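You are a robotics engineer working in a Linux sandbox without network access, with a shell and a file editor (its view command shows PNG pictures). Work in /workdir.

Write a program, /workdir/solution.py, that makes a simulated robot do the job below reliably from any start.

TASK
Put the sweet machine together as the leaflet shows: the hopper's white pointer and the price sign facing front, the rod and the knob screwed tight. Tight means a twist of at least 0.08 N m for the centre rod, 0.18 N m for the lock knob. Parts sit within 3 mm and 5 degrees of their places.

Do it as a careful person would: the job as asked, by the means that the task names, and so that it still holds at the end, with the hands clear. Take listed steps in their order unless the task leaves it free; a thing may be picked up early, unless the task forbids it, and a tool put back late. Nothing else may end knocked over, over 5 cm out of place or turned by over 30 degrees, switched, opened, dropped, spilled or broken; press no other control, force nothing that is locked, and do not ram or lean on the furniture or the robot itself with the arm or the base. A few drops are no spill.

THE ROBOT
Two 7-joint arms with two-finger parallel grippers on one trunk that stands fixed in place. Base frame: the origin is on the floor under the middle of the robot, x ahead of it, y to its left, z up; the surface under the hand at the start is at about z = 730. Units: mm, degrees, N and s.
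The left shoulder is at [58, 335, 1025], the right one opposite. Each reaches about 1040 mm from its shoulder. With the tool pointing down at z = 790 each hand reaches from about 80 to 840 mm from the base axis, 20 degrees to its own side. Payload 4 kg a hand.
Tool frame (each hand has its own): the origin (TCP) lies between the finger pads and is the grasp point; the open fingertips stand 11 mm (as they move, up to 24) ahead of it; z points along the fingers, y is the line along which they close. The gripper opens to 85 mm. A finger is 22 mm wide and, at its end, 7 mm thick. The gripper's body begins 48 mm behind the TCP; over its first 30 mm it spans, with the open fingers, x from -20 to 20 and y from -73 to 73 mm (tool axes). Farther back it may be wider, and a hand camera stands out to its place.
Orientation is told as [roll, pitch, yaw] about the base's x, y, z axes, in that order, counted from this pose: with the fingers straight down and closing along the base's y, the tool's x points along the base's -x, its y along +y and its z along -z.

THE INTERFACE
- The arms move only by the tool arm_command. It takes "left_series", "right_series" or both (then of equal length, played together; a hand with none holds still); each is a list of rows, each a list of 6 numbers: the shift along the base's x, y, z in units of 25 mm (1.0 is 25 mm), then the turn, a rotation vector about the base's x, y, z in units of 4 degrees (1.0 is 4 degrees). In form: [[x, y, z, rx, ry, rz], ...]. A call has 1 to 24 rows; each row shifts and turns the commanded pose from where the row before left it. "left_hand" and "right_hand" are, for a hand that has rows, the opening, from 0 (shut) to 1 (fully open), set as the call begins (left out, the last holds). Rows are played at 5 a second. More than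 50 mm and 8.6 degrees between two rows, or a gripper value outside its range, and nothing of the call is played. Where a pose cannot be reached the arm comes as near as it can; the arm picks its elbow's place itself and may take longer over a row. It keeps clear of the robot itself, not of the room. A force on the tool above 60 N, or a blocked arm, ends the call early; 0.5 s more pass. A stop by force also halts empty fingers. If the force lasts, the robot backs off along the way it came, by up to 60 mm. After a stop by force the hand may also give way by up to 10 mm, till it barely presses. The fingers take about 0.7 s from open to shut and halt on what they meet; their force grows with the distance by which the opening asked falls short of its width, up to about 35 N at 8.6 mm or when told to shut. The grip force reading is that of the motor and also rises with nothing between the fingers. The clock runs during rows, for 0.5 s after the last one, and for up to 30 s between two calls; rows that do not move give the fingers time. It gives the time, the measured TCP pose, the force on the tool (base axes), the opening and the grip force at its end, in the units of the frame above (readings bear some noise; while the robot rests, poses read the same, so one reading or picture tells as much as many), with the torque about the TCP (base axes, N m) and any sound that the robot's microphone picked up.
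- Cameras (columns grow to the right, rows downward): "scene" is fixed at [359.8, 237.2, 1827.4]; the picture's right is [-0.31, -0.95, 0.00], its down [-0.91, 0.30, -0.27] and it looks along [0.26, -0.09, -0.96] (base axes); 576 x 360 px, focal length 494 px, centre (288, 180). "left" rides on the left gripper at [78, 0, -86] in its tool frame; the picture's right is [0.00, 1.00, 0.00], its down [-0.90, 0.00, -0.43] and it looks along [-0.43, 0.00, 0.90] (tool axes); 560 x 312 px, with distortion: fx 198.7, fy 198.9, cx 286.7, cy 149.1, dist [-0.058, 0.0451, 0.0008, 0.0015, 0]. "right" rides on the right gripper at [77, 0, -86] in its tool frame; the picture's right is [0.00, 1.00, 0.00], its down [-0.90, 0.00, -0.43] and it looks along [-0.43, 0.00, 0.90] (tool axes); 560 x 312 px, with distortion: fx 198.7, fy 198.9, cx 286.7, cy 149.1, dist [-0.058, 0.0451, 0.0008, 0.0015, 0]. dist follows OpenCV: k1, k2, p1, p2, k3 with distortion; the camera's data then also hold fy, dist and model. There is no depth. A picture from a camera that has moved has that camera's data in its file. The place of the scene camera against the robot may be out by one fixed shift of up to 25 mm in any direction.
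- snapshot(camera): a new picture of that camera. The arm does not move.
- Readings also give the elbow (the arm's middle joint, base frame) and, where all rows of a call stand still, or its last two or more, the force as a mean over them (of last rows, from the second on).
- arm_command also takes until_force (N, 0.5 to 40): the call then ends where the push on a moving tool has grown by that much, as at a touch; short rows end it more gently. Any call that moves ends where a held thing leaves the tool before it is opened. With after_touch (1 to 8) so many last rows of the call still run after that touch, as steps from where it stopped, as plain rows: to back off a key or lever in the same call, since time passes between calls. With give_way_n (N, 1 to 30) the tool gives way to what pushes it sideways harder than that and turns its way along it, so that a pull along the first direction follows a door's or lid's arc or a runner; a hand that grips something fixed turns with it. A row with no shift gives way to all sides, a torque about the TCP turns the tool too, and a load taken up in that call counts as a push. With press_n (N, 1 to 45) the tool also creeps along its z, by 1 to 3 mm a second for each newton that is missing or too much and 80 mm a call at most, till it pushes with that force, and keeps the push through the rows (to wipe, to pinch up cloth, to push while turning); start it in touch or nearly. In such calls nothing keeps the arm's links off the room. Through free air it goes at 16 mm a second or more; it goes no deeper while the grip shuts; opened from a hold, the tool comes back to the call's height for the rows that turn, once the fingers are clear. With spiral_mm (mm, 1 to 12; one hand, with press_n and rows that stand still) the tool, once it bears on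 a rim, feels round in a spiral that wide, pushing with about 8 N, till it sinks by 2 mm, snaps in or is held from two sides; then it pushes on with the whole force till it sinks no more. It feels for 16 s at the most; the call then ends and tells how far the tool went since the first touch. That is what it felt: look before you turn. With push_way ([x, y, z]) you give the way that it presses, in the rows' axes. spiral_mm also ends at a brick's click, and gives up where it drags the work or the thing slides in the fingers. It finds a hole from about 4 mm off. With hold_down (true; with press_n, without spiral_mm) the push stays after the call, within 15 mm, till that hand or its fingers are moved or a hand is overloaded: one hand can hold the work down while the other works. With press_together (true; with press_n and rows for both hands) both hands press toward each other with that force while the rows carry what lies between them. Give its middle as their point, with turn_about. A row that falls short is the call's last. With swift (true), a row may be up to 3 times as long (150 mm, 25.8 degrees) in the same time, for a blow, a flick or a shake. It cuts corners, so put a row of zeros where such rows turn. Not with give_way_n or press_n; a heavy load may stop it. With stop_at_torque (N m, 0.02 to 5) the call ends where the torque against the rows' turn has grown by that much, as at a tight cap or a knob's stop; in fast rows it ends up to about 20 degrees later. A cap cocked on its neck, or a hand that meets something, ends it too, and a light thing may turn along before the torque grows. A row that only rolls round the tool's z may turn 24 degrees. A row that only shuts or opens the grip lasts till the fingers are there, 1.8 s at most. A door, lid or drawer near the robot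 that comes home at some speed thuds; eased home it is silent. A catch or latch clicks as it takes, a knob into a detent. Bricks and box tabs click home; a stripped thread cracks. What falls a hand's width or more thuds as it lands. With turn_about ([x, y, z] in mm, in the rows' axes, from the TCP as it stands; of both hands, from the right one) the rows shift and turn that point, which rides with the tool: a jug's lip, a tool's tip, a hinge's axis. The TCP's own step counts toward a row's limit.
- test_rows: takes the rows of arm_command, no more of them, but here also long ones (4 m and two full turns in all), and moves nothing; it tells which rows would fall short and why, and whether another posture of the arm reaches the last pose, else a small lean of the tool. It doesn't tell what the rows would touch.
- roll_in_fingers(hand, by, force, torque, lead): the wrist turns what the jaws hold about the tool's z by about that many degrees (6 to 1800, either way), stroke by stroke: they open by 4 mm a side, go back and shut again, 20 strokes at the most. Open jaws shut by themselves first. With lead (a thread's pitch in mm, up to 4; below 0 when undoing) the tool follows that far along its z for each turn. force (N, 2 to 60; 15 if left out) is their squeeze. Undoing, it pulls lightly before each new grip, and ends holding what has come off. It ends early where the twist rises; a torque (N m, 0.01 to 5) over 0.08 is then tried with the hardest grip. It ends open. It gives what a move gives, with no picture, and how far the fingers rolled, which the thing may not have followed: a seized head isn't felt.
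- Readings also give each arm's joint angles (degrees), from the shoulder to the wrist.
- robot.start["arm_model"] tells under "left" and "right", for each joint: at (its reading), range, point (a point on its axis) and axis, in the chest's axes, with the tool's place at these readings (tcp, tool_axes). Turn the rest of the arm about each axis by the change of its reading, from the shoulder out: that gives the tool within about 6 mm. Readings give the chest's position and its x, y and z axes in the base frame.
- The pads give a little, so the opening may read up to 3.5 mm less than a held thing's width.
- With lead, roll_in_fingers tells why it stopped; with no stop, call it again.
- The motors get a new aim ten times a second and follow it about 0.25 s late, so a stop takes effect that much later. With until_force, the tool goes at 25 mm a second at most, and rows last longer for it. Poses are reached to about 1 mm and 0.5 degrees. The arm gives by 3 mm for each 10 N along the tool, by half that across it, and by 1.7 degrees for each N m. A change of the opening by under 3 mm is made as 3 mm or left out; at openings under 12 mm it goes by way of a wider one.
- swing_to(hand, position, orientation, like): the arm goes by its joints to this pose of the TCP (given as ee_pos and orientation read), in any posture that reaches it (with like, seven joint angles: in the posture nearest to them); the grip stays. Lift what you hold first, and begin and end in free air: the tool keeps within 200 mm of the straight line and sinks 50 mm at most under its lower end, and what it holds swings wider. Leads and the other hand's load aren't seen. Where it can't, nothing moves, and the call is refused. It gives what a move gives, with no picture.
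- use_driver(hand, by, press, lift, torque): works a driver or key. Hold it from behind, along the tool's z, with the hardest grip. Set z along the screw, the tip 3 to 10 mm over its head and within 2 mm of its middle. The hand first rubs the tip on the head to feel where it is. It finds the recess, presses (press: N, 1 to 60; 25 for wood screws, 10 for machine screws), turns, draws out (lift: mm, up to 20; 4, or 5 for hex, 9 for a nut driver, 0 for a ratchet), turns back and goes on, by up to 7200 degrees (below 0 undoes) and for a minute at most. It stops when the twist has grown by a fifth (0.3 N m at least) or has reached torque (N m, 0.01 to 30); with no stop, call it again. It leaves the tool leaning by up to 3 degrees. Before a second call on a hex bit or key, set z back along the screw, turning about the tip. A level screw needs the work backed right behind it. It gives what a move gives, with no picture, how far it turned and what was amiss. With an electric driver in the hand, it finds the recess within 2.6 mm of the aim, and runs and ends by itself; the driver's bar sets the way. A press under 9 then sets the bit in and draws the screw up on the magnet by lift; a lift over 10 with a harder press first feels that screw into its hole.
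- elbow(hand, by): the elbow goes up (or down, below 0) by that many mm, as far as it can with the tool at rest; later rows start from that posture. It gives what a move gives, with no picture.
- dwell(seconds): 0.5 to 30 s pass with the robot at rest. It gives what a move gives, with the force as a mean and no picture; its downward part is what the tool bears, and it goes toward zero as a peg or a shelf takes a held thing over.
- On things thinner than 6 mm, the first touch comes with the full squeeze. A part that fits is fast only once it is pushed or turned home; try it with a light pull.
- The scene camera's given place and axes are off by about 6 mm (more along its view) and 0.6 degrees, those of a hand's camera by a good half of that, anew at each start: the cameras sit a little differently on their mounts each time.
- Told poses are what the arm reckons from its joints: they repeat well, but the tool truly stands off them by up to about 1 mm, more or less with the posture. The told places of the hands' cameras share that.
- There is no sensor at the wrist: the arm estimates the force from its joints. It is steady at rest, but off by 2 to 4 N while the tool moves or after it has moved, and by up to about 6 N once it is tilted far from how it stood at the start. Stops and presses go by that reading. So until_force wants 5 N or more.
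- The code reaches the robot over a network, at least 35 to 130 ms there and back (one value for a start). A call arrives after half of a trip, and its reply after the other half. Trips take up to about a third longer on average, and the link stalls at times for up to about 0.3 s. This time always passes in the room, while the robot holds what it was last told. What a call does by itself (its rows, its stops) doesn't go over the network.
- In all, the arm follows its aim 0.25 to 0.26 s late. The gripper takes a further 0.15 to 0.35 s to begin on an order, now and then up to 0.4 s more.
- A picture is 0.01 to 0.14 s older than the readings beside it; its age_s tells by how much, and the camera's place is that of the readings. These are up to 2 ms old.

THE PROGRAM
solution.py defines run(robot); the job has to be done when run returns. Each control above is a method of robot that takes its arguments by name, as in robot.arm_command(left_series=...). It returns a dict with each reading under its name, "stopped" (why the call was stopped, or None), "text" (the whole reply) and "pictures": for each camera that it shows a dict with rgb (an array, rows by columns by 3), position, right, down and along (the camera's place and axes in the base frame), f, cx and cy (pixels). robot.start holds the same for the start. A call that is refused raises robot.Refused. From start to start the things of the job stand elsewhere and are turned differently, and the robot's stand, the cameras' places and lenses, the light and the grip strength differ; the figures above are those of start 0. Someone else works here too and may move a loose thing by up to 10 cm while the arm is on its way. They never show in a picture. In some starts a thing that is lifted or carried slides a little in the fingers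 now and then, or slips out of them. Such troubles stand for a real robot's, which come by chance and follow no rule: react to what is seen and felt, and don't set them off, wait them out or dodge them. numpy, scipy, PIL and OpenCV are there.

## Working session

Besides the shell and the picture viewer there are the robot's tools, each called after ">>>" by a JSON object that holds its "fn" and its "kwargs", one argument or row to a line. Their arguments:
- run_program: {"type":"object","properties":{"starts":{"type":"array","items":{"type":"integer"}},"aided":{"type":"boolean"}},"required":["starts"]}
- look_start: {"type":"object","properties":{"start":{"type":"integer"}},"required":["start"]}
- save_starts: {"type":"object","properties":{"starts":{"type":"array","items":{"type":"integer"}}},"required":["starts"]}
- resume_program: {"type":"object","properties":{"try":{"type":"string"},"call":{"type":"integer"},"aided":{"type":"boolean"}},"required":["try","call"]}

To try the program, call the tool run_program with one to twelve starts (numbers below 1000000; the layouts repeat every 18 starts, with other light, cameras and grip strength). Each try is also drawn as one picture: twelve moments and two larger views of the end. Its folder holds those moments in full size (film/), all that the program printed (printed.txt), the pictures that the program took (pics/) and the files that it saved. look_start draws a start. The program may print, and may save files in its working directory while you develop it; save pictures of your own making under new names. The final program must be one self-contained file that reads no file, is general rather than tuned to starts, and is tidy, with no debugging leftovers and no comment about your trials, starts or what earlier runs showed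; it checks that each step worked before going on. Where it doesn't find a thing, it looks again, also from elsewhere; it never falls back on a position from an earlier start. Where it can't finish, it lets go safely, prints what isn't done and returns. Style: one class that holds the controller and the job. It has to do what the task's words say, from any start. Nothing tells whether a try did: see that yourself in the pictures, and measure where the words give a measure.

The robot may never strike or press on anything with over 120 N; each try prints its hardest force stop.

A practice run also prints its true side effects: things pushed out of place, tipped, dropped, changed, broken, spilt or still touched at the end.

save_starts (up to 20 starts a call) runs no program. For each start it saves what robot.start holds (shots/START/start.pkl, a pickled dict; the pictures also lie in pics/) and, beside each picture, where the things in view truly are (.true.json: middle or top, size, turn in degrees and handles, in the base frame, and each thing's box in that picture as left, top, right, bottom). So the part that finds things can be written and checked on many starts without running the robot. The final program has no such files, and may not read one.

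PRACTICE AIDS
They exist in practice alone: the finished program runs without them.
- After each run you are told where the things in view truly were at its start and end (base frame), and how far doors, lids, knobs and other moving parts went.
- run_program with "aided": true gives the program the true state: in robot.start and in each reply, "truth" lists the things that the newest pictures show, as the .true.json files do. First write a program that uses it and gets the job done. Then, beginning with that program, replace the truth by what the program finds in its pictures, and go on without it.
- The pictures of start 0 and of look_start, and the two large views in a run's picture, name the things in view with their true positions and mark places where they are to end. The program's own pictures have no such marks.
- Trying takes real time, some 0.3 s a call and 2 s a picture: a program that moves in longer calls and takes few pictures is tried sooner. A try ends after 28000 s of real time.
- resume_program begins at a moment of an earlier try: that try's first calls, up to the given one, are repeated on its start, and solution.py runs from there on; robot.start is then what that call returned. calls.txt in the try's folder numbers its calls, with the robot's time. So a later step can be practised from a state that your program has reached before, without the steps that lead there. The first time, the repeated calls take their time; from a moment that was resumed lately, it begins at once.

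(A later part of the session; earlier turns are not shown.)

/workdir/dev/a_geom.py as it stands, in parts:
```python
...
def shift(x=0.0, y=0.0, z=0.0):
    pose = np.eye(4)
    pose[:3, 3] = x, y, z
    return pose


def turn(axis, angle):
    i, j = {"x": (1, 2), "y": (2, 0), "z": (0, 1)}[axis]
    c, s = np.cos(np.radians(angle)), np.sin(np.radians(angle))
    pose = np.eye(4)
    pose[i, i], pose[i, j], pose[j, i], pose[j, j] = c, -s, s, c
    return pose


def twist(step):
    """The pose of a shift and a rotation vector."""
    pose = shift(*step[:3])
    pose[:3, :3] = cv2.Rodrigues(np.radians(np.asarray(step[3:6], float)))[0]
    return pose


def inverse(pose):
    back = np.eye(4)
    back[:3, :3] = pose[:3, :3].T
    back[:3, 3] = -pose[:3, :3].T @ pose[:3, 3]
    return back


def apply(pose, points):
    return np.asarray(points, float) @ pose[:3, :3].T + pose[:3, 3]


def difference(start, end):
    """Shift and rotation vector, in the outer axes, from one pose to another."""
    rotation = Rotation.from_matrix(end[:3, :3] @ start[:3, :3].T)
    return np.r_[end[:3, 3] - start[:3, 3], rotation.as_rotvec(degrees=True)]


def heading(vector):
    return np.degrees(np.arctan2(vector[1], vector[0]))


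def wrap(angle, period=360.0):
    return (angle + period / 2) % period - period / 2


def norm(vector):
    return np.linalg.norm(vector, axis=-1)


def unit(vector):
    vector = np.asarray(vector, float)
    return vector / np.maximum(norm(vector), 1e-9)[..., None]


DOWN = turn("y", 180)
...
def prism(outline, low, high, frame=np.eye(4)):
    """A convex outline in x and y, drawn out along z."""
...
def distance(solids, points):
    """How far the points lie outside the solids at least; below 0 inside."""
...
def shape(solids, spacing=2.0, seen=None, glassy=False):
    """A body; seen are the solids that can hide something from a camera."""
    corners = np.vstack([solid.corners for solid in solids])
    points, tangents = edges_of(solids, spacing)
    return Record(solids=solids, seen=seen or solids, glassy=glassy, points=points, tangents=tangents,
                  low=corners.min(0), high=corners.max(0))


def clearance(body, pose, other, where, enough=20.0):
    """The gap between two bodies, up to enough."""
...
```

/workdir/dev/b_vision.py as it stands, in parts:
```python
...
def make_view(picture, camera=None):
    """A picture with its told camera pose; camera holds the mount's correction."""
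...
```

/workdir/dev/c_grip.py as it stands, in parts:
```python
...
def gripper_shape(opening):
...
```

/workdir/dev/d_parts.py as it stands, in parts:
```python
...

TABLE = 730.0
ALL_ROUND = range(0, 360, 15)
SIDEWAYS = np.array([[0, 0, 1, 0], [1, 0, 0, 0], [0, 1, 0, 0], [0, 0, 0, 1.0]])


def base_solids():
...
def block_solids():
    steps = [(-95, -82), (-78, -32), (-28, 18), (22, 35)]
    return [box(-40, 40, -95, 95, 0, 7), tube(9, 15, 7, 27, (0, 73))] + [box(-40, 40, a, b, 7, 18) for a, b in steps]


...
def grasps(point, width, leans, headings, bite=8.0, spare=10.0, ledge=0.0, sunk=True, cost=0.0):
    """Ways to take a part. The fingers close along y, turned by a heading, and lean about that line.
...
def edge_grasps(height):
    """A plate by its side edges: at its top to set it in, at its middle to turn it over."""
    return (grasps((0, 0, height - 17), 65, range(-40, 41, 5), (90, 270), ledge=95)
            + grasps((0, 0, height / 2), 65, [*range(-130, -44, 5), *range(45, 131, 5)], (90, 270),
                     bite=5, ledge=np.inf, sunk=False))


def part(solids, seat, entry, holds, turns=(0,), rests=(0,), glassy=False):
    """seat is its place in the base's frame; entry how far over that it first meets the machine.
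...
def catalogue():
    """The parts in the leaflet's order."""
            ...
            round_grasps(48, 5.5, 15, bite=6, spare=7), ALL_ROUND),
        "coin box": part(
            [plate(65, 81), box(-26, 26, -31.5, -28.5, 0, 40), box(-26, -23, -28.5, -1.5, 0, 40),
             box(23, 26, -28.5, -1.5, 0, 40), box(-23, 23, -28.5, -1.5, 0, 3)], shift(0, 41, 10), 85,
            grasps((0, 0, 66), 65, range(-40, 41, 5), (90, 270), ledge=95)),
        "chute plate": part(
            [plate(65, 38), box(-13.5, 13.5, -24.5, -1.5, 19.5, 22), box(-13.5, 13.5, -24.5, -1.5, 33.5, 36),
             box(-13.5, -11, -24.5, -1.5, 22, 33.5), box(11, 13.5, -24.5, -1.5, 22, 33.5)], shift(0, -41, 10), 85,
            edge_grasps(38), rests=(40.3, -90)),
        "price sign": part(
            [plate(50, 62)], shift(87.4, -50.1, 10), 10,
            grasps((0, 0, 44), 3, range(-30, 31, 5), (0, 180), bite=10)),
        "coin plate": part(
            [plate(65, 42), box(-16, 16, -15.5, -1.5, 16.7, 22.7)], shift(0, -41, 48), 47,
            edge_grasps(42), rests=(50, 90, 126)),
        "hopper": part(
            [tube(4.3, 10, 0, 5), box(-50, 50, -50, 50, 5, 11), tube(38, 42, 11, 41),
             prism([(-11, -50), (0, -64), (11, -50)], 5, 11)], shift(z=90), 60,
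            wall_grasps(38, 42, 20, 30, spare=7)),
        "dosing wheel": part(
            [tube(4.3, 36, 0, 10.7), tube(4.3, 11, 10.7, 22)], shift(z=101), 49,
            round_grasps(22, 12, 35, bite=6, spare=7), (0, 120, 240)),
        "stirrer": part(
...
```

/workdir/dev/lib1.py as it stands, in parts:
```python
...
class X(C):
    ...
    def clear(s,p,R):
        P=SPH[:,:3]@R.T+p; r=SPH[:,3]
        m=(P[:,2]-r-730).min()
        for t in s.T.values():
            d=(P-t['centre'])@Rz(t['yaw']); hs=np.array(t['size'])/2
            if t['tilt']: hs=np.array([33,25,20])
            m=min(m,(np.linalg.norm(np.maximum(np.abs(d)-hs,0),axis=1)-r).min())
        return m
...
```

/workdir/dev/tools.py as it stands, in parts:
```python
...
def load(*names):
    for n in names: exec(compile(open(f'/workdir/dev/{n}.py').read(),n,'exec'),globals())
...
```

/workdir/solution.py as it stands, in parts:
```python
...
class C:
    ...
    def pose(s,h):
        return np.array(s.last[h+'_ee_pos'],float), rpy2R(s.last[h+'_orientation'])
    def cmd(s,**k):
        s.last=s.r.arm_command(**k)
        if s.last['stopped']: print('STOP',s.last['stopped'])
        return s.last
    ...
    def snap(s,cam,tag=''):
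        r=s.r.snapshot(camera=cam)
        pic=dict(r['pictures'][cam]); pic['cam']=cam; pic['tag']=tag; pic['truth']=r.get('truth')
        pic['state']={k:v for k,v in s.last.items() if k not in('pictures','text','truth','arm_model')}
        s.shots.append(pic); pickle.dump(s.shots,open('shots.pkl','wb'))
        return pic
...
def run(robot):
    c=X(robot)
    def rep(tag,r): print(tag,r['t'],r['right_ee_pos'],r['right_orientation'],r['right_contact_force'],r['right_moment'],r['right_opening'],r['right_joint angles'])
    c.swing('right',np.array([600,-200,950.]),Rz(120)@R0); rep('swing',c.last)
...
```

View /workdir/tmp/m.png

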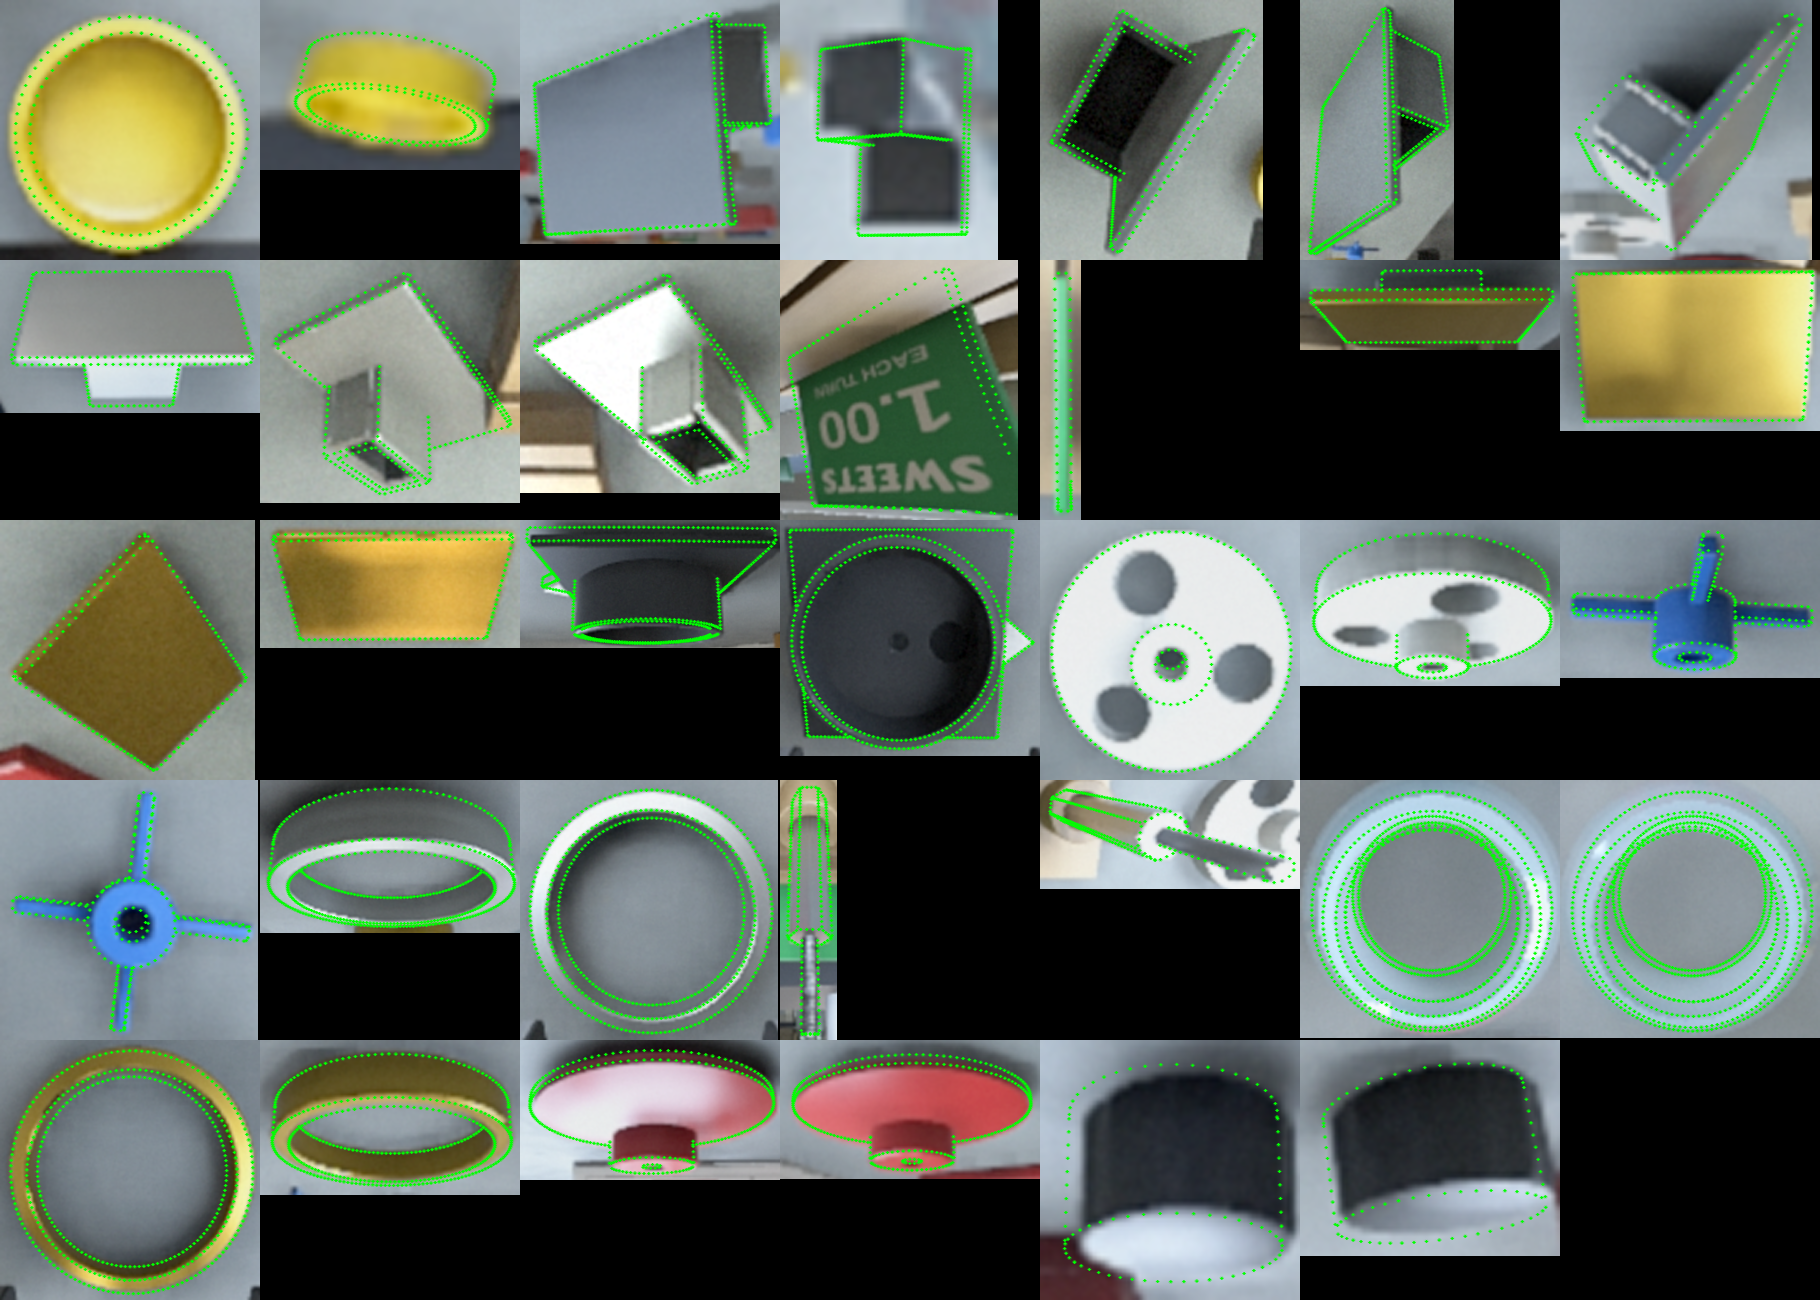

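```bash
cd /workdir; cat > dev/e_plan.py <<'E'


# ---------------------------------------------------------------- reaching and planning


def make_arm(model, chest):
    shoulder, elbow, wrist = np.array(model["point"])[[1, 3, 5]]
    return Record(shoulder=shoulder + chest, upper=norm(elbow - shoulder), fore=norm(wrist - elbow),
                  hand=norm(np.array(model["tcp"]) - wrist))


def posture(arm, poses):
    """With the elbow up: the wrist's distance from the shoulder, its bearing, its bend and the hand's roll."""
    pointing = poses[..., :3, 2]
    span = poses[..., :3, 3] - arm.hand * pointing - arm.shoulder
    reach = norm(span)
    along = np.minimum((reach ** 2 + arm.upper ** 2 - arm.fore ** 2) / (2 * reach), arm.upper)[..., None]
    above = np.cross(unit(span), unit(np.cross(UP, span)))
    forearm = unit(span - along * unit(span) - np.sqrt(arm.upper ** 2 - along ** 2) * above)
    hinge = np.cross(forearm, pointing)
    bend = np.arctan2(norm(hinge), (forearm * pointing).sum(-1))
    roll = np.arctan2((poses[..., :3, 0] * hinge).sum(-1), -(poses[..., :3, 1] * hinge).sum(-1))
    return reach, np.degrees(np.arctan2(span[..., 1], span[..., 0])), np.degrees(bend), np.degrees(roll)


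def strain(arm, poses, rolling=True):
    """How near the poses are to the arm's limits: 0 at ease, infinite out of reach."""
    reach, bearing, bend, roll = posture(arm, poses)
    total = 0.0
    for value, easy, limit in ((reach, 680, 727), (-reach, -330, -270), (bend, 95, 114), (-bend, -30, -12),
                               (np.abs(roll) * rolling, 125, 166), (np.abs(bearing), 80, 110)):
        share = np.maximum(value - easy, 0) / (limit - easy)
        total = total + np.where(share > 1, np.inf, 2 * share ** 2)
    return total


def within_reach(arm, pose, reach=715.0):
    """The pose, drawn level toward the shoulder as far as the arm needs."""
    span = pose[:3, 3] - arm.hand * pose[:3, 2] - arm.shoulder
    excess = norm(span[:2]) - np.sqrt(max(reach ** 2 - span[2] ** 2, 0))
    return shift(*-unit(span[:2]) * max(excess, 0)) @ pose


def to_coordinates(arm, pose, roll=None):
    """Position, lean and turn of the tool, the turn counted as the last joint makes it."""
    _, bearing, _, usual = posture(arm, pose)
    lean = unit(np.cross(-UP, pose[:3, 2]))[:2] * np.degrees(np.arccos(np.clip(-pose[2, 2], -1, 1)))
    wound = bearing + 180 + (usual if roll is None else roll)
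    facing = heading(-(twist([0, 0, 0, *-lean, 0]) @ pose)[:2, 0])
    return np.r_[pose[:3, 3], lean, wound + wrap(facing - wound)]


def from_coordinates(values):
    return twist([*values[:5], 0]) @ turn("z", values[5]) @ DOWN


def sweep(corners, step=40.0, angle=8.0):
    """Poses along the straight lines between coordinates."""
    poses = []
    for a, b in zip(corners, corners[1:]):
        count = int(np.ceil(max(norm((b - a)[:3]) / step, norm((b - a)[3:]) / angle)))
        poses += [from_coordinates(a + (b - a) * (k + 1) / count) for k in range(count)]
    return poses


def room(bodies, obstacles, enough=20.0):
    """The least gap between any of the placed bodies and the obstacles or the table."""
    gap = enough
    for body, pose in bodies:
        points = apply(pose, body.points)
        low, high = points.min(0), points.max(0)
        gap = min(gap, low[2] - TABLE)
        for other, where in obstacles:
            centre = apply(where, (other.low + other.high) / 2)
            if norm(centre - np.clip(centre, low, high)) < norm(other.high - other.low) / 2 + gap:
                gap = clearance(body, pose, other, where, gap)
    return gap


def route(arm, start, roll, end, load, obstacles):
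    """A way of the tool from start to end that keeps its load, (body, pose in the tool), clear."""
    first, last = to_coordinates(arm, start, roll), to_coordinates(arm, end)

    def gap_at(pose):
        return room([(body, pose @ offset) for body, offset in load], obstacles, 30.0)

    at_ends = gap_at(start), gap_at(end)
    best = None
    for detour, height in itertools.product((0, 150), range(0, 401, 50)):
        corners = [first]
        for share, values in ((0, first), (0.5, (first + last) / 2), (1, last)):
            raised = np.r_[values[0] - detour * (share == 0.5), values[1], max(values[2], TABLE + height), values[3:]]
            raised[:3] = within_reach(arm, from_coordinates(raised), 722)[:3, 3]
            corners.append(raised)
        corners.append(last)
        poses = sweep(corners, 15.0, 6.0)
        if not poses:
            return []
        if np.isinf(strain(arm, np.array(poses), rolling=False)).any():
            continue
        worst = np.inf
        for pose in poses:
            wanted = min(25.0, *(gap - 1 + max(norm((pose - there)[:2, 3]) - 5, 0) / 3
                                 for gap, there in zip(at_ends, (start, end))))
            worst = min(worst, gap_at(pose) - wanted)
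            if worst < -15:
                break
        if worst >= 0:
            return sweep(corners)
        if worst >= -15 and (best is None or worst > best[0]):
            best = worst, corners
    return sweep(best[1]) if best else None


def cheapest_chain(taking, leaving, goals, legs=3):
    """The cheapest carries from place 0 to a goal, as (from, way, to); costs are by place and way."""
    arrival = np.r_[0.0, np.full(len(taking) - 1, np.inf)]
    steps, best = [], (np.inf, None, None)
    for leg in range(legs):
        holding = arrival[:, None] + taking
        options = holding.min(0) + leaving + 6.0
        arrival = options.min(1)
        steps.append((holding.argmin(0), options.argmin(1)))
        goal = goals[arrival[goals].argmin()]
        if arrival[goal] < best[0]:
            best = arrival[goal], leg, goal
        if best[0] < 6.0 * (leg + 2):
            break
    if best[1] is None:
        return None
    chain, place = [], best[2]
    for sources, ways in steps[best[1]::-1]:
        chain.insert(0, (sources[ways[place]], ways[place], place))
        place = chain[0][0]
    return chain


def plan(arms, part, pose, seat, spots, obstacles, hands=("left", "right")):
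    """The first carry of the best plan that brings the part to its seat, if need be by way of free spots."""
    ways = [(hand, grasp) for hand in hands for grasp in part.grasps]
    facings = ALL_ROUND if len(part.turns) < len(ALL_ROUND) else (0,)
    places = [pose] + [seat @ turn("z", angle) for angle in part.turns]
    goals = np.arange(1, len(places))
    places += [shift(*spot) @ turn("z", angle) @ rest for spot in spots for angle in facings for rest in part.rests]
    tools = np.array(places)[:, None] @ np.array([grasp.pose for _, grasp in ways])
    drops = np.array([max(grasp.ledge + 1.5 - part.seat[2, 3] - grasp.lowest, 0) for _, grasp in ways])
    tools[goals, :, 2, 3] += np.minimum(drops, part.entry)
    raised, drawn_back = tools.copy(), tools @ shift(z=-STANDOFF)
    raised[..., 2, 3] += LIFT
    raised[goals, :, 2, 3] += part.entry + HOVER - LIFT - np.minimum(drops, part.entry)
    leaning = np.degrees(np.arccos(np.clip(-tools[..., 2, 2], -1, 1)))
    leaving = np.where(leaning > 50, np.inf, (leaning / 25) ** 2)
    taking = np.zeros_like(leaving)
    for hand in hands:
        own = np.array([way[0] == hand for way in ways])
        leaving[:, own] += np.maximum(strain(arms[hand], tools[:, own]), strain(arms[hand], raised[:, own]))
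        taking[:, own] = strain(arms[hand], drawn_back[:, own]) / 2
    taking += leaving
    taking[goals], leaving[0] = np.inf, np.inf
    leaving[goals] += np.where(np.isinf(drops), np.inf, [grasp.cost for _, grasp in ways])
    same = np.unique(np.round(tools[..., :3, 1:] @ [100, 37, 1] + 0.123, 1).reshape(-1, 3), axis=0,
                     return_inverse=True)[1].reshape(taking.shape)
    checked = set()
    while chain := cheapest_chain(taking, leaving, goals):
        fresh = [(place, way) for source, way, target in chain for place in (source, target)
                 if same[place, way] not in checked]
        if not fresh:
            _, way, target = chain[0]
            return Record(hand=ways[way][0], grasp=ways[way][1], target=places[target], final=target in goals,
                          drop=drops[way] if target in goals else 0.0, legs=len(chain))
        place, way = fresh[0]
        grasp, tool = ways[way][1], tools[place, way]
        bodies = [(gripper_shape(round(grasp.opening)), there) for there in (tool, raised[place, way])]
        gap = room(bodies + [(gripper_shape(round(grasp.width)), tool)], obstacles, 8.0)
        twins = same == same[place, way]
        checked.add(same[place, way])
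        for costs in (taking, leaving):
            costs[twins] += np.inf if gap < 1 else 3 * (1 - gap / 8) ** 2
    return None
E
python - <<'E'
s=open('/workdir/dev/d_parts.py').read()
s=s.replace('SIDEWAYS = np.array([[0, 0, 1, 0], [1, 0, 0, 0], [0, 1, 0, 0], [0, 0, 0, 1.0]])\n','')
s=s.replace('''TABLE = 730.0
''','''TABLE = 730.0
STANDOFF = 80.0
LIFT = 40.0
HOVER = 10.0
''')
open('/workdir/dev/d_parts.py','w').write(s)
E
cat > tmp/p.py <<'E'
import sys,json,time; sys.path.insert(0,'dev'); import tools; tools.load('c_grip','d_parts','e_plan'); from tools import *
PARTS=catalogue()
BASE=shape(base_solids()); BLOCK=shape(block_solids())
def tpose(t,mid):
    tilt=t['tilt']
    if t['name']=='chute plate' and tilt==90: tilt=-90
    if t['name']=='chute plate' and tilt==38: tilt=40.3
    return shift(*t['centre'])@turn('z',t['yaw'])@turn('x',tilt)@shift(*-mid)
def truth(s):
    T={}
    for c in ['scene','left','right']:
        for t in json.load(open(f'shots/{s}/pics/000_{c}.true.json'))['things']: T[t['name']]=t
    return T
from scipy.spatial import Delaunay
for s in (eval(sys.argv[1]) if len(sys.argv)>1 else range(18)):
    T=truth(s); st=pickle.load(open(f'shots/{s}/start.pkl','rb'))
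    arms={h:make_arm(st['arm_model'][h],st['chest position']) for h in('left','right')}
    B=tpose(T['sweet machine base'],(BASE.low+BASE.high)/2); K=tpose(T['parts block'],(BLOCK.low+BLOCK.high)/2)
    poses={n:tpose(T[n],p.middle) for n,p in PARTS.items()}
    hull=Delaunay([q[:2,3] for q in poses.values()])
    print('start',s,np.round(B[:2,3]),T['sweet machine base']['yaw'])
    for n,p in PARTS.items():
        for leg in range(4):
            obs=[(BASE,B),(BLOCK,K)]+[(PARTS[m].body,q) for m,q in poses.items() if m!=n]
            G=np.array([(x,y,TABLE+5) for x in range(300,800,15) for y in range(-550,450,15)],float); G=G[hull.find_simplex(G[:,:2])>=0]
            free=np.min([distance(b.solids,apply(inverse(q),G)) for b,q in obs],0)-norm((p.body.high-p.body.low)[:2])/2
            spots=[]
            for _ in range(4):
                i=np.argmax(np.minimum(free,70)-norm(G[:,:2]-[480,-100])/20)
                if free[i]<20: break
                spots.append(G[i,:2]); free[norm(G-G[i])<120]=0
            t0=time.time(); r=plan(arms,p,poses[n],B@p.seat,spots,obs); dt=time.time()-t0
            if r is None: print('  ',n,'NO PLAN',round(dt,1)); break
            a=poses[n]@r.grasp.pose; b=shift(z=r.drop)@r.target@r.grasp.pose
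            f=lambda x:(round(np.degrees(np.arccos(min(1,-x[2,2])))),*[int(v) for v in np.array(posture(arms[r.hand],x))[[0,2,3]]])
            if r.legs>1 or leg>0 or f(a)[0]>0 or f(b)[0]>0 or dt>3: print('  ',n,r.hand,'legs',r.legs,f(a),f(b),'drop',round(r.drop),np.round(r.target[:2,3]),round(dt,1))
            poses[n]=r.target
            if r.final: break
        poses[n]=B@p.seat
E
export OMP_NUM_THREADS=1; timeout 550 python tmp/p.py "[0,3,4,16]"
```

```text
start 0 [699.  77.] -173.0
   coin box right legs 1 (25, 634, 46, 115) (25, 707, 75, -97) drop 20 [704.  37.] 0.0
   chute plate left legs 1 (35, 479, 37, 50) (5, 696, 81, 118) drop 66 [694. 118.] 0.1
   price sign right legs 1 (10, 535, 44, 79) (10, 666, 60, -38) drop 0 [606. 117.] 0.0
   coin plate right legs 3 (6, 557, 47, 69) (30, 668, 57, -92) drop 0 [535. 205.] 1.0
   coin plate left legs 2 (20, 625, 74, 0) (20, 623, 64, -124) drop 0 [483. -75.] 0.2
   coin plate left legs 1 (45, 576, 61, -45) (5, 696, 81, 118) drop 24 [694. 118.] 0.1
   hopper left legs 1 (15, 681, 56, -37) (15, 669, 75, 100) drop 0 [699.  77.] 0.1
   dosing wheel right legs 1 (25, 690, 43, -1) (25, 649, 48, -40) drop 0 [699.  77.] 0.1
   stirrer left legs 1 (5, 472, 32, -63) (5, 682, 73, -1) drop 0 [699.  77.] 0.2
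   centre rod right legs 1 (20, 569, 49, 93) (20, 681, 62, 5) drop 0 [699.  77.] 0.0
   globe left legs 1 (15, 661, 70, 99) (15, 647, 61, -1) drop 0 [699.  77.] 0.0
   small ring left legs 1 (10, 441, 30, -97) (10, 672, 74, -14) drop 9 [699.  77.] 0.2
   domed lid left legs 1 (15, 674, 54, 41) (15, 656, 66, -1) drop 0 [699.  77.] 0.0
   lock knob left legs 1 (10, 579, 40, -36) (10, 690, 79, -1) drop 0 [699.  77.] 0.4
start 3 [731. -42.] -94.0
   coin box right legs 1 (20, 630, 69, 118) (20, 681, 57, -35) drop 20 [771. -45.] 0.0
   chute plate right legs 1 (45, 614, 82, 31) (5, 684, 71, 148) drop 66 [690. -39.] 0.1
   price sign right legs 1 (10, 627, 62, 79) (10, 679, 76, 60) drop 0 [ 675. -126.] 0.0
   coin plate right legs 2 (36, 612, 76, 34) (40, 676, 79, 124) drop 0 [540.  80.] 0.2
   coin plate right legs 1 (50, 675, 82, -126) (0, 708, 82, -29) drop 24 [690. -39.] 0.1
   hopper left legs 2 (0, 661, 64, -10) (0, 555, 47, 66) drop 0 [520. -30.] 0.2
   hopper right legs 1 (10, 611, 59, -118) (10, 679, 67, 33) drop 0 [731. -42.] 0.1
   dosing wheel right legs 1 (30, 723, 49, -8) (30, 584, 28, -28) drop 0 [731. -42.] 0.1
   stirrer right legs 1 (10, 655, 52, -5) (10, 695, 71, 2) drop 0 [731. -42.] 0.2
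   large ring left legs 2 (0, 557, 46, -120) (0, 565, 47, -80) drop 0 [525. 110.] 0.2
   large ring right legs 1 (10, 621, 60, 118) (10, 680, 70, 33) drop 22 [731. -42.] 0.2
   centre rod right legs 1 (15, 607, 45, 41) (15, 684, 68, 2) drop 0 [731. -42.] 0.0
   globe left legs 2 (10, 673, 61, 0) (10, 542, 54, 113) drop 0 [525. 110.] 0.0
   globe right legs 1 (20, 634, 63, 96) (20, 659, 58, 3) drop 0 [731. -42.] 0.0
   small ring right legs 1 (10, 717, 71, -41) (10, 708, 83, -26) drop 9 [731. -42.] 0.0
   domed lid right legs 1 (20, 600, 34, 35) (20, 667, 62, 3) drop 0 [731. -42.] 0.0
   lock knob right legs 1 (15, 509, 37, 94) (15, 701, 77, 2) drop 0 [731. -42.] 0.2
start 4 [631. -67.] -94.0
   coin box right legs 1 (5, 388, 27, -38) (5, 657, 65, -29) drop 20 [671. -70.] 0.0
   chute plate NO PLAN 0.1
   price sign right legs 1 (10, 589, 62, -38) (10, 536, 45, -98) drop 0 [ 575. -151.] 0.0
   coin plate left legs 2 (36, 498, 32, -55) (40, 534, 32, 120) drop 0 [ 430. -215.] 0.3
   coin plate right legs 1 (35, 580, 77, -15) (15, 680, 87, 153) drop 24 [590. -64.] 0.1
   hopper left legs 1 (10, 612, 65, -6) (10, 652, 66, 115) drop 0 [631. -67.] 0.2
   dosing wheel right legs 1 (10, 692, 61, 7) (10, 597, 52, 19) drop 0 [631. -67.] 0.1
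   globe left legs 1 (20, 664, 62, 78) (20, 627, 52, 1) drop 0 [631. -67.] 0.0
   domed lid right legs 1 (5, 561, 43, 18) (5, 658, 77, 1) drop 0 [631. -67.] 0.0
   lock knob right legs 1 (5, 483, 38, 124) (5, 672, 82, 48) drop 0 [631. -67.] 0.3
start 16 [601. -51.] -6.0
   catch dish right legs 1 (5, 415, 31, -10) (5, 602, 58, -24) drop 0 [ 593. -128.] 0.5
   coin box right legs 1 (5, 394, 27, 14) (5, 666, 75, -129) drop 20 [605. -11.] 0.0
   chute plate right legs 2 (10, 693, 64, -49) (10, 429, 33, 126) drop 0 [ 470. -345.] 0.1
   chute plate left legs 1 (25, 646, 35, -30) (15, 657, 63, 110) drop 66 [597. -92.] 0.1
   price sign right legs 1 (5, 539, 48, -90) (5, 646, 60, -28) drop 0 [ 683. -110.] 0.0
   coin plate right legs 3 (16, 579, 63, 17) (20, 410, 29, -125) drop 0 [ 470. -232.] 0.3
   coin plate right legs 2 (20, 478, 46, -40) (20, 424, 33, 128) drop 0 [ 480. -271.] 0.2
   coin plate left legs 1 (35, 577, 30, -93) (15, 657, 63, 110) drop 24 [597. -92.] 0.1
   hopper left legs 1 (5, 641, 65, 13) (5, 638, 67, 100) drop 0 [601. -51.] 0.4
   dosing wheel right legs 1 (20, 698, 51, 6) (20, 522, 32, 20) drop 0 [601. -51.] 0.1
   globe left legs 1 (15, 648, 65, 90) (15, 623, 58, 0) drop 0 [601. -51.] 0.0
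```

```bash
cd /workdir; python - <<'E'
s=open('/workdir/dev/d_parts.py').read()
s=s.replace('''            edge_grasps(38), rests=(40.3, -90)),''','''            edge_grasps(38) + [grasp for facing, leans in ((90, range(-130, -44, 5)), (270, range(45, 131, 5)))
                               for grasp in grasps((np.sign(leans[0]) * 16, 0, 28), 27, leans, (facing,),
                                                   bite=5, ledge=np.inf, sunk=False)],
            rests=(40.3, -90)),''')
s=s.replace("rests=(50, 90, 126))","rests=(50, 126, 90))")
open('/workdir/dev/d_parts.py','w').write(s)
s=open('/workdir/dev/e_plan.py').read()
s=s.replace("for rest in part.rests]","for rest in part.rests[:2]]")
s=s.replace("leaving = np.where(leaning > 50, np.inf, (leaning / 25) ** 2)","leaving = np.where(leaning > 48, np.inf, (leaning / 25) ** 2 + (leaning / 38) ** 6)")
open('/workdir/dev/e_plan.py','w').write(s)
E
cat > dev/g_ctl.py <<'E'


# ---------------------------------------------------------------- the robot and the job

HANDS = ("left", "right")
CAMERA = np.array([77.5, 0.0, -86.0])
SIGHT = unit([-0.31, 0.0, 0.95])


class Trouble(Exception):
    """A step did not work."""


class Assembler:
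    def __init__(self, robot):
        self.robot = robot
        self.state = dict(robot.start)
        self.arms = {hand: make_arm(robot.start["arm_model"][hand], robot.start["chest position"]) for hand in HANDS}
        self.aims = {hand: self.tool(hand) for hand in HANDS}
        self.cameras = {hand: Record(error=np.zeros(7)) for hand in HANDS}
        self.parts = catalogue()
        self.bodies = {name: part.body for name, part in self.parts.items()}
        self.bodies.update(base=shape(base_solids()), block=shape(block_solids()))
        self.poses = {}
        self.seated = {}
        self.held = None
        self.working = None

    # ------------------------------------------------------------ moving

    def call(self, control, **arguments):
        reply = getattr(self.robot, control)(**arguments)
        self.state.update(reply)
        return reply

    def tool(self, hand):
        pose = shift(*self.state[hand + "_ee_pos"])
        pose[:3, :3] = Rotation.from_euler("xyz", self.state[hand + "_orientation"], degrees=True).as_matrix()
        return pose @ DOWN

    def opening(self, hand):
        return self.state[hand + "_opening"]

    def play(self, hand, poses, opening=None, **options):
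        """Takes the tool through the poses; gives why it stopped early, if it did."""
        rows = [(difference(a, b) / [25, 25, 25, 4, 4, 4]).tolist() for a, b in zip([self.aims[hand]] + poses, poses)]
        if opening is not None:
            options[hand + "_hand"] = float(np.clip(opening / 85, 0, 1))
        size = int(np.ceil(len(rows) / np.ceil(len(rows) / 24))) if rows else 1
        for first in range(0, len(rows), size):
            reply = self.call("arm_command", **{hand + "_series": rows[first:first + size]}, **options)
            self.aims[hand] = poses[min(first + size, len(rows)) - 1]
            if reply["stopped"] or "press_n" in options:
                self.aims[hand] = self.tool(hand)
                return reply["stopped"]
            if any("short" in key for key in reply):
                self.aims[hand] = self.tool(hand)
                return "fell short"
        return None

    def glide(self, hand, target, step=30.0, angle=6.0, **options):
        start = self.aims[hand]
        change = difference(start, target)
        count = max(1, int(np.ceil(max(norm(change[:3]) / step, norm(change[3:]) / angle))))
        poses = []
        for share in np.arange(1, count + 1) / count:
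            pose = twist(change * share)
            pose[:3, :3] = pose[:3, :3] @ start[:3, :3]
            poses.append(shift(*start[:3, 3]) @ pose)
        return self.play(hand, poses, **options)

    def grip(self, hand, opening):
        self.play(hand, [self.aims[hand]], opening)
        return self.opening(hand)

    def obstacles(self, without=None):
        return [(self.bodies[name], self.pose_of(name)) for name in [*self.poses, *self.seated] if name != without]

    def pose_of(self, name):
        return self.poses["base"] @ self.seated[name] if name in self.seated else self.poses[name]

    def travel(self, hand, target, opening=None):
        """Goes to the target through free air, with the other arm out of the way."""
        if self.working not in (None, hand):
            self.park(self.working)
        self.working = hand
        for attempt in range(3):
            load = [(gripper_shape(round(self.opening(hand))), np.eye(4))]
            if self.held and self.held.hand == hand:
                load.append((self.bodies[self.held.name], self.held.offset))
            poses = route(self.arms[hand], self.aims[hand], self.state[hand + "_joint angles"][6], target,
                          load, self.obstacles())
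            if poses is None:
                raise Trouble("no free way for the " + hand + " hand")
            stop = self.play(hand, poses + [target], opening)
            if stop is None:
                return
            if stop != "fell short":
                raise Trouble(stop)
            self.call("elbow", hand=hand, by=200)
            self.aims[hand] = self.tool(hand)
        raise Trouble("the " + hand + " hand does not get there")

    def park(self, hand):
        self.working = None
        side = np.sign(self.arms[hand].shoulder[1])
        self.travel(hand, shift(420, side * 520, TABLE + 330) @ turn("z", 180 + side * 27) @ DOWN, 85)
        self.working = None

    # ------------------------------------------------------------ looking

    def look(self, hand):
        self.call("dwell", seconds=0.5)
        view = make_view(self.call("snapshot", camera=hand)["pictures"][hand], self.cameras[hand])
        view.tool, view.gripper = self.tool(hand), gripper_shape(round(self.opening(hand)))
        return view

    def viewpoints(self, hand, point, span):
        """Free tool poses that show the point from about that far, one for each side, the easiest first."""
        found, obstacles = [], self.obstacles()
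        for facing in range(0, 360, 30):
            poses = np.array([shift(*point) @ turn("z", facing) @ turn("y", lean) @ DOWN
                              @ shift(*-(CAMERA + (span + more) * SIGHT))
                              for more in (0, 40, 80) for lean in range(-20, 51, 10)])
            leaning = np.degrees(np.arccos(np.clip(-poses[:, 2, 2], -1, 1)))
            costs = strain(self.arms[hand], poses) + (leaning / 30) ** 2 + np.repeat([0, 1, 2], 8)
            for cost, pose in sorted(zip(costs, poses), key=lambda pair: pair[0]):
                if np.isfinite(cost) and room([(gripper_shape(85), pose)], obstacles, 30.0) >= 30:
                    found.append(Record(cost=cost, pose=pose, facing=facing))
                    break
        return sorted(found, key=lambda viewpoint: viewpoint.cost)

    def free_spots(self, name):
        """Places on the table, among where the parts lay, with room for this part."""
        grid = np.array(list(itertools.product(range(250, 850, 15), range(-600, 600, 15), [TABLE + 4])), float)
        grid = grid[[cv2.pointPolygonTest(self.table, point[:2], True) > 10 for point in grid]]
        body = self.bodies[name]
        free = np.min([distance(other.solids, apply(inverse(pose), grid)) for other, pose in self.obstacles(name)], 0)
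        free -= norm((body.high - body.low)[:2]) / 2
        spots = []
        for _ in range(4):
            best = np.argmax(np.minimum(free, 70) - norm(grid[:, :2] - [500, -50]) / 20)
            if free[best] < 20:
                break
            spots.append(grid[best, :2])
            free[norm(grid - grid[best]) < 120] = -np.inf
        return spots
E
cat > dev/x_phys.py <<'E'


import pickle, os
class Dev(Assembler):
    def __init__(s, robot):
        s.shots=[]; s.ncall=0; s.T={}
        if 'arm_model' not in robot.start: robot.start['arm_model']=pickle.load(open('/workdir/shots/0/start.pkl','rb'))['arm_model']
        Assembler.__init__(s,robot)
        s.take_truth(robot.start)
    def take_truth(s,r):
        for t in r.get('truth') or []: s.T[{'sweet machine base':'base','parts block':'block'}.get(t['name'],t['name'])]=t
    def call(s,control,**a):
        r=Assembler.call(s,control,**a); s.ncall+=1
        if control=='snapshot': s.take_truth(r)
        h=a.get('hand') or a.get('camera') or ('left' if 'left_series' in a else 'right')
        extra={k:v for k,v in r.items() if not k.startswith(('left_','right_','chest')) and k not in('text','pictures','truth','t','stopped','taken') and 'joints allow' not in k}
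        opts={k:v for k,v in a.items() if not k.endswith('series')}
        if control not in('snapshot','dwell'):
            print(f"   #{s.ncall} t={s.state['t']} {control} n={len(a.get(h+'_series',[]))} {opts} -> {s.state[h+'_ee_pos']} F{s.state[h+'_contact_force']} M{s.state[h+'_moment']} o={s.state[h+'_opening']} q={[int(x) for x in s.state[h+'_joint angles']]} {r['stopped'] or ''} {extra or ''}")
        s.reply=r
        return r
    def look(s,hand,tag=''):
        v=Assembler.look(s,hand)
        pic=dict(s.reply['pictures'][hand]); pic.update(cam=hand,tag=tag,truth=s.reply.get('truth'),state={k:v for k,v in s.state.items() if k not in('pictures','text','truth','arm_model')},
            poses=dict(s.poses),seated=dict(s.seated),held=s.held and dict(vars(s.held),grasp=None),call=s.ncall)
        s.shots.append(pic); pickle.dump(s.shots,open('shots.pkl','wb'))
        return v
    def tpose(s,n):
        t=s.T[n]; b=s.bodies[n]; tilt=t['tilt']
        if n=='chute plate' and tilt==90: tilt=-90
        return shift(*t['centre'])@turn('z',t['yaw'])@turn('x',tilt)@shift(*-(b.low+b.high)/2)
    def rel(s,n):
        t=s.T[n]; p=s.parts[n]; B=s.poses['base']
        return f"{n}: off {np.round(apply(inverse(B@p.seat),t['centre'])-p.middle,1)} yaw {wrap(t['yaw']-heading(B[:2,0])):.0f} tilt {t['tilt']}"
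    def begin(s):
        for n in s.bodies: s.poses[n]=s.tpose(n)
        s.bodies['leaflet']=shape([prism([(0,0),(193,0),(140,265)],-210,210,np.array([[1,0,0,0],[0,0,1,0],[0,1,0,0],[0,0,0,1.]]))],spacing=10)
        s.poses['leaflet']=shift(s.poses['base'][0,3]+100,s.poses['base'][1,3]+20,730)
        s.table=cv2.convexHull(np.array([s.poses[n][:2,3] for n in s.parts],np.float32))
        s.park('left'); s.park('right')
        for h in HANDS:
            vs=s.viewpoints(h,apply(s.poses['base'],[20,-25,40]),260); chosen=[vs[0]]
            for _ in range(3): chosen.append(max(vs,key=lambda v:min(abs(wrap(v.facing-c.facing)) for c in chosen)-8*v.cost))
            chosen.sort(key=lambda v:to_coordinates(s.arms[h],v.pose)[5])
            for v in chosen: s.travel(h,v.pose); s.look(h,'cal')
    def carry(s,name):
        p=s.parts[name]
        r=plan(s.arms,p,s.poses[name],s.poses['base']@p.seat,s.free_spots(name),s.obstacles(name))
        h,g=r.hand,r.grasp
        print('PLAN',name,h,'legs',r.legs,'drop',r.drop,'call',s.ncall)
        s.travel(h,s.poses[name]@g.pose@shift(z=-STANDOFF),85)
        s.look(h,'hover '+name); s.poses[name]=s.tpose(name)
        if p.turns is ALL_ROUND and name!='centre rod': s.poses[name]=shift(*s.poses[name][:3,3])@turn('z',s.yaw0)
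        at=s.poses[name]@g.pose
        s.glide(h,at@shift(z=-25),opening=g.opening)
        s.glide(h,at,step=5,until_force=10)
        s.look(h,'open '+name)
        s.grip(h,0)
        s.held=Record(name=name,hand=h,offset=inverse(g.pose),grasp=g); del s.poses[name]
        s.glide(h,shift(z=LIFT)@at,step=10)
        s.look(h,'lifted '+name); print('  inhand truth',s.T[name]['centre'],s.T[name]['yaw'],s.T[name]['tilt'],'expected',np.round(apply(s.tool(h)@s.held.offset,p.middle),1))
        rise=p.entry if r.final else 20
        goal=r.target@g.pose
        s.travel(h,shift(z=rise+HOVER)@goal)
        s.look(h,'over '+name)
        err=np.array(s.T[name]['centre'])-apply(s.tool(h)@s.held.offset,p.middle); print('  err',np.round(err,1),s.T[name]['yaw'],s.T[name]['tilt'],'want yaw',round(heading(r.target[:2,0])))
        goal=shift(*-err)@goal
        if r.final: s.insert(h,name,goal,r.drop)
        else: s.glide(h,shift(z=6)@goal,step=10); s.glide(h,shift(z=-2)@goal,step=1,until_force=6)
        s.look(h,'in '+name)
        if r.final: print('  before release',s.rel(name))
        if r.final and name in('centre rod','lock knob'): s.screw(h,name)
        s.grip(h,g.opening); s.held=None
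        if r.final: s.glide(h,shift(z=max(rise-r.drop,25)+HOVER)@s.aims[h],step=15); s.seated[name]=inverse(s.poses['base'])@r.target
        else: s.glide(h,s.aims[h]@shift(z=-50),step=15); s.poses[name]=r.target
        s.look(h,'after '+name)
        if r.final: print('  RESULT',s.rel(name),'base',s.T['base']['centre'],s.T['base']['yaw'])
        else: print('  staged',s.T[name]['centre'],s.T[name]['yaw'],s.T[name]['tilt'],'want',np.round(apply(r.target,p.middle),1),round(heading(r.target[:2,0])))
        return r.final
    def insert(s,h,name,goal,drop):
        p=s.parts[name]; end=shift(z=drop)@goal
        s.glide(h,shift(z=p.entry+3)@goal,step=5)
        if name in('centre rod','lock knob'):
            s.glide(h,end,step=1,until_force=6); print('  left',s.tool(h)[2,3]-end[2,3]); return
        for k in range(4):
            stop=s.glide(h,shift(z=-2*(drop==0))@end,step=2.5,until_force=7)
            left=s.tool(h)[2,3]-end[2,3]; print('  left',round(left,1))
            if left<2.5: return
            s.look(h,'stuck '+name); print('  stuck',s.rel(name))
            s.play(h,[s.aims[h]]*2,press_n=9,spiral_mm=3,push_way=[0,0,-1])
            end[:2,3]=s.aims[h][:2,3]
    def screw(s,h,name): raise Trouble('screw')
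    def save(s):
        pickle.dump({k:getattr(s,k) for k in('poses','seated','aims','working','table','cameras','T','ncall','held')}|{'leaflet':s.bodies['leaflet'],'arms':s.arms},open(f'state{s.ncall}.pkl','wb')); print('SAVED',s.ncall)
    def restore(s,path):
        d=pickle.load(open(path,'rb')); s.bodies['leaflet']=d.pop('leaflet'); vars(s).update(d)
    def job(s,names):
        for name in names:
            while name not in s.seated:
                s.save(); s.yaw0=heading(s.poses[name][:2,0]); s.carry(name)
        s.save()

def run(robot):
    np.set_printoptions(suppress=True)
    d=Dev(robot); d.begin(); d.job(list(d.parts)[:9])
E
cat > dev/build.sh <<'E'
#!/bin/bash
cd /workdir/dev; cat a_geom.py b_vision.py c_grip.py d_parts.py e_plan.py g_ctl.py "$@" > ../solution.py
E
chmod +x dev/build.sh; dev/build.sh x_phys.py; python -c "import solution"; export OMP_NUM_THREADS=1; timeout 550 python tmp/p.py "[4,7,1]"
```

```text
start 4 [631. -67.] -94.0
   coin box right legs 1 (5, 388, 27, -38) (5, 657, 65, -29) drop 20 [671. -70.] 0.0
   chute plate NO PLAN 0.1
   price sign right legs 1 (5, 569, 56, -41) (5, 546, 48, -106) drop 0 [ 575. -151.] 0.0
   coin plate left legs 2 (36, 498, 32, -55) (40, 534, 32, 120) drop 0 [ 430. -215.] 0.2
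   coin plate right legs 1 (35, 580, 77, -15) (15, 680, 87, 153) drop 24 [590. -64.] 0.1
   hopper left legs 1 (10, 612, 65, -6) (10, 652, 66, 115) drop 0 [631. -67.] 0.2
   dosing wheel right legs 1 (10, 692, 61, 7) (10, 597, 52, 19) drop 0 [631. -67.] 0.1
   globe left legs 1 (20, 664, 62, 78) (20, 627, 52, 1) drop 0 [631. -67.] 0.0
   domed lid right legs 1 (5, 561, 43, 18) (5, 658, 77, 1) drop 0 [631. -67.] 0.0
   lock knob right legs 1 (5, 483, 38, 124) (5, 672, 82, 48) drop 0 [631. -67.] 0.3
start 7 [ 602. -121.] -96.0
   catch dish right legs 1 (5, 386, 28, 3) (5, 506, 37, -112) drop 0 [ 525. -113.] 0.5
   coin box right legs 1 (5, 472, 42, 77) (5, 659, 75, -23) drop 20 [ 642. -125.] 0.0
   chute plate right legs 1 (25, 546, 67, -4) (15, 633, 78, 156) drop 66 [ 561. -117.] 0.1
   price sign right legs 1 (5, 464, 38, 90) (5, 522, 48, 61) drop 0 [ 543. -203.] 0.0
   coin plate right legs 2 (36, 450, 41, 142) (40, 485, 56, -28) drop 0 [ 445. -148.] 0.8
   coin plate right legs 1 (25, 449, 42, -137) (25, 677, 95, -22) drop 24 [ 561. -117.] 0.1
   hopper left legs 1 (10, 542, 51, 43) (10, 659, 67, 118) drop 0 [ 602. -121.] 0.2
   large ring left legs 1 (5, 425, 30, -112) (5, 675, 74, 49) drop 22 [ 602. -121.] 0.3
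   globe right legs 1 (5, 654, 65, 119) (5, 614, 70, 118) drop 0 [ 602. -121.] 0.0
   lock knob right legs 1 (5, 406, 30, 18) (5, 635, 78, -113) drop 0 [ 602. -121.] 0.3
start 1 [590. -75.] -91.0
   coin box right legs 1 (5, 445, 42, -26) (5, 666, 76, -23) drop 20 [631. -75.] 0.0
   chute plate right legs 1 (25, 298, 27, -15) (15, 640, 80, 156) drop 66 [549. -74.] 0.1
   price sign right legs 1 (5, 503, 44, 77) (5, 529, 49, 62) drop 0 [ 538. -161.] 0.0
   coin plate right legs 2 (36, 574, 77, 6) (40, 466, 53, 151) drop 0 [ 470. -210.] 0.4
   coin plate right legs 1 (30, 475, 50, -143) (20, 662, 88, -22) drop 24 [549. -74.] 0.1
   hopper left legs 1 (5, 558, 47, 88) (5, 647, 65, 20) drop 0 [590. -75.] 0.3
   dosing wheel right legs 1 (5, 408, 30, 48) (5, 624, 69, 58) drop 0 [590. -75.] 0.3
   globe right legs 1 (5, 662, 67, -63) (5, 608, 66, 3) drop 0 [590. -75.] 0.0
```

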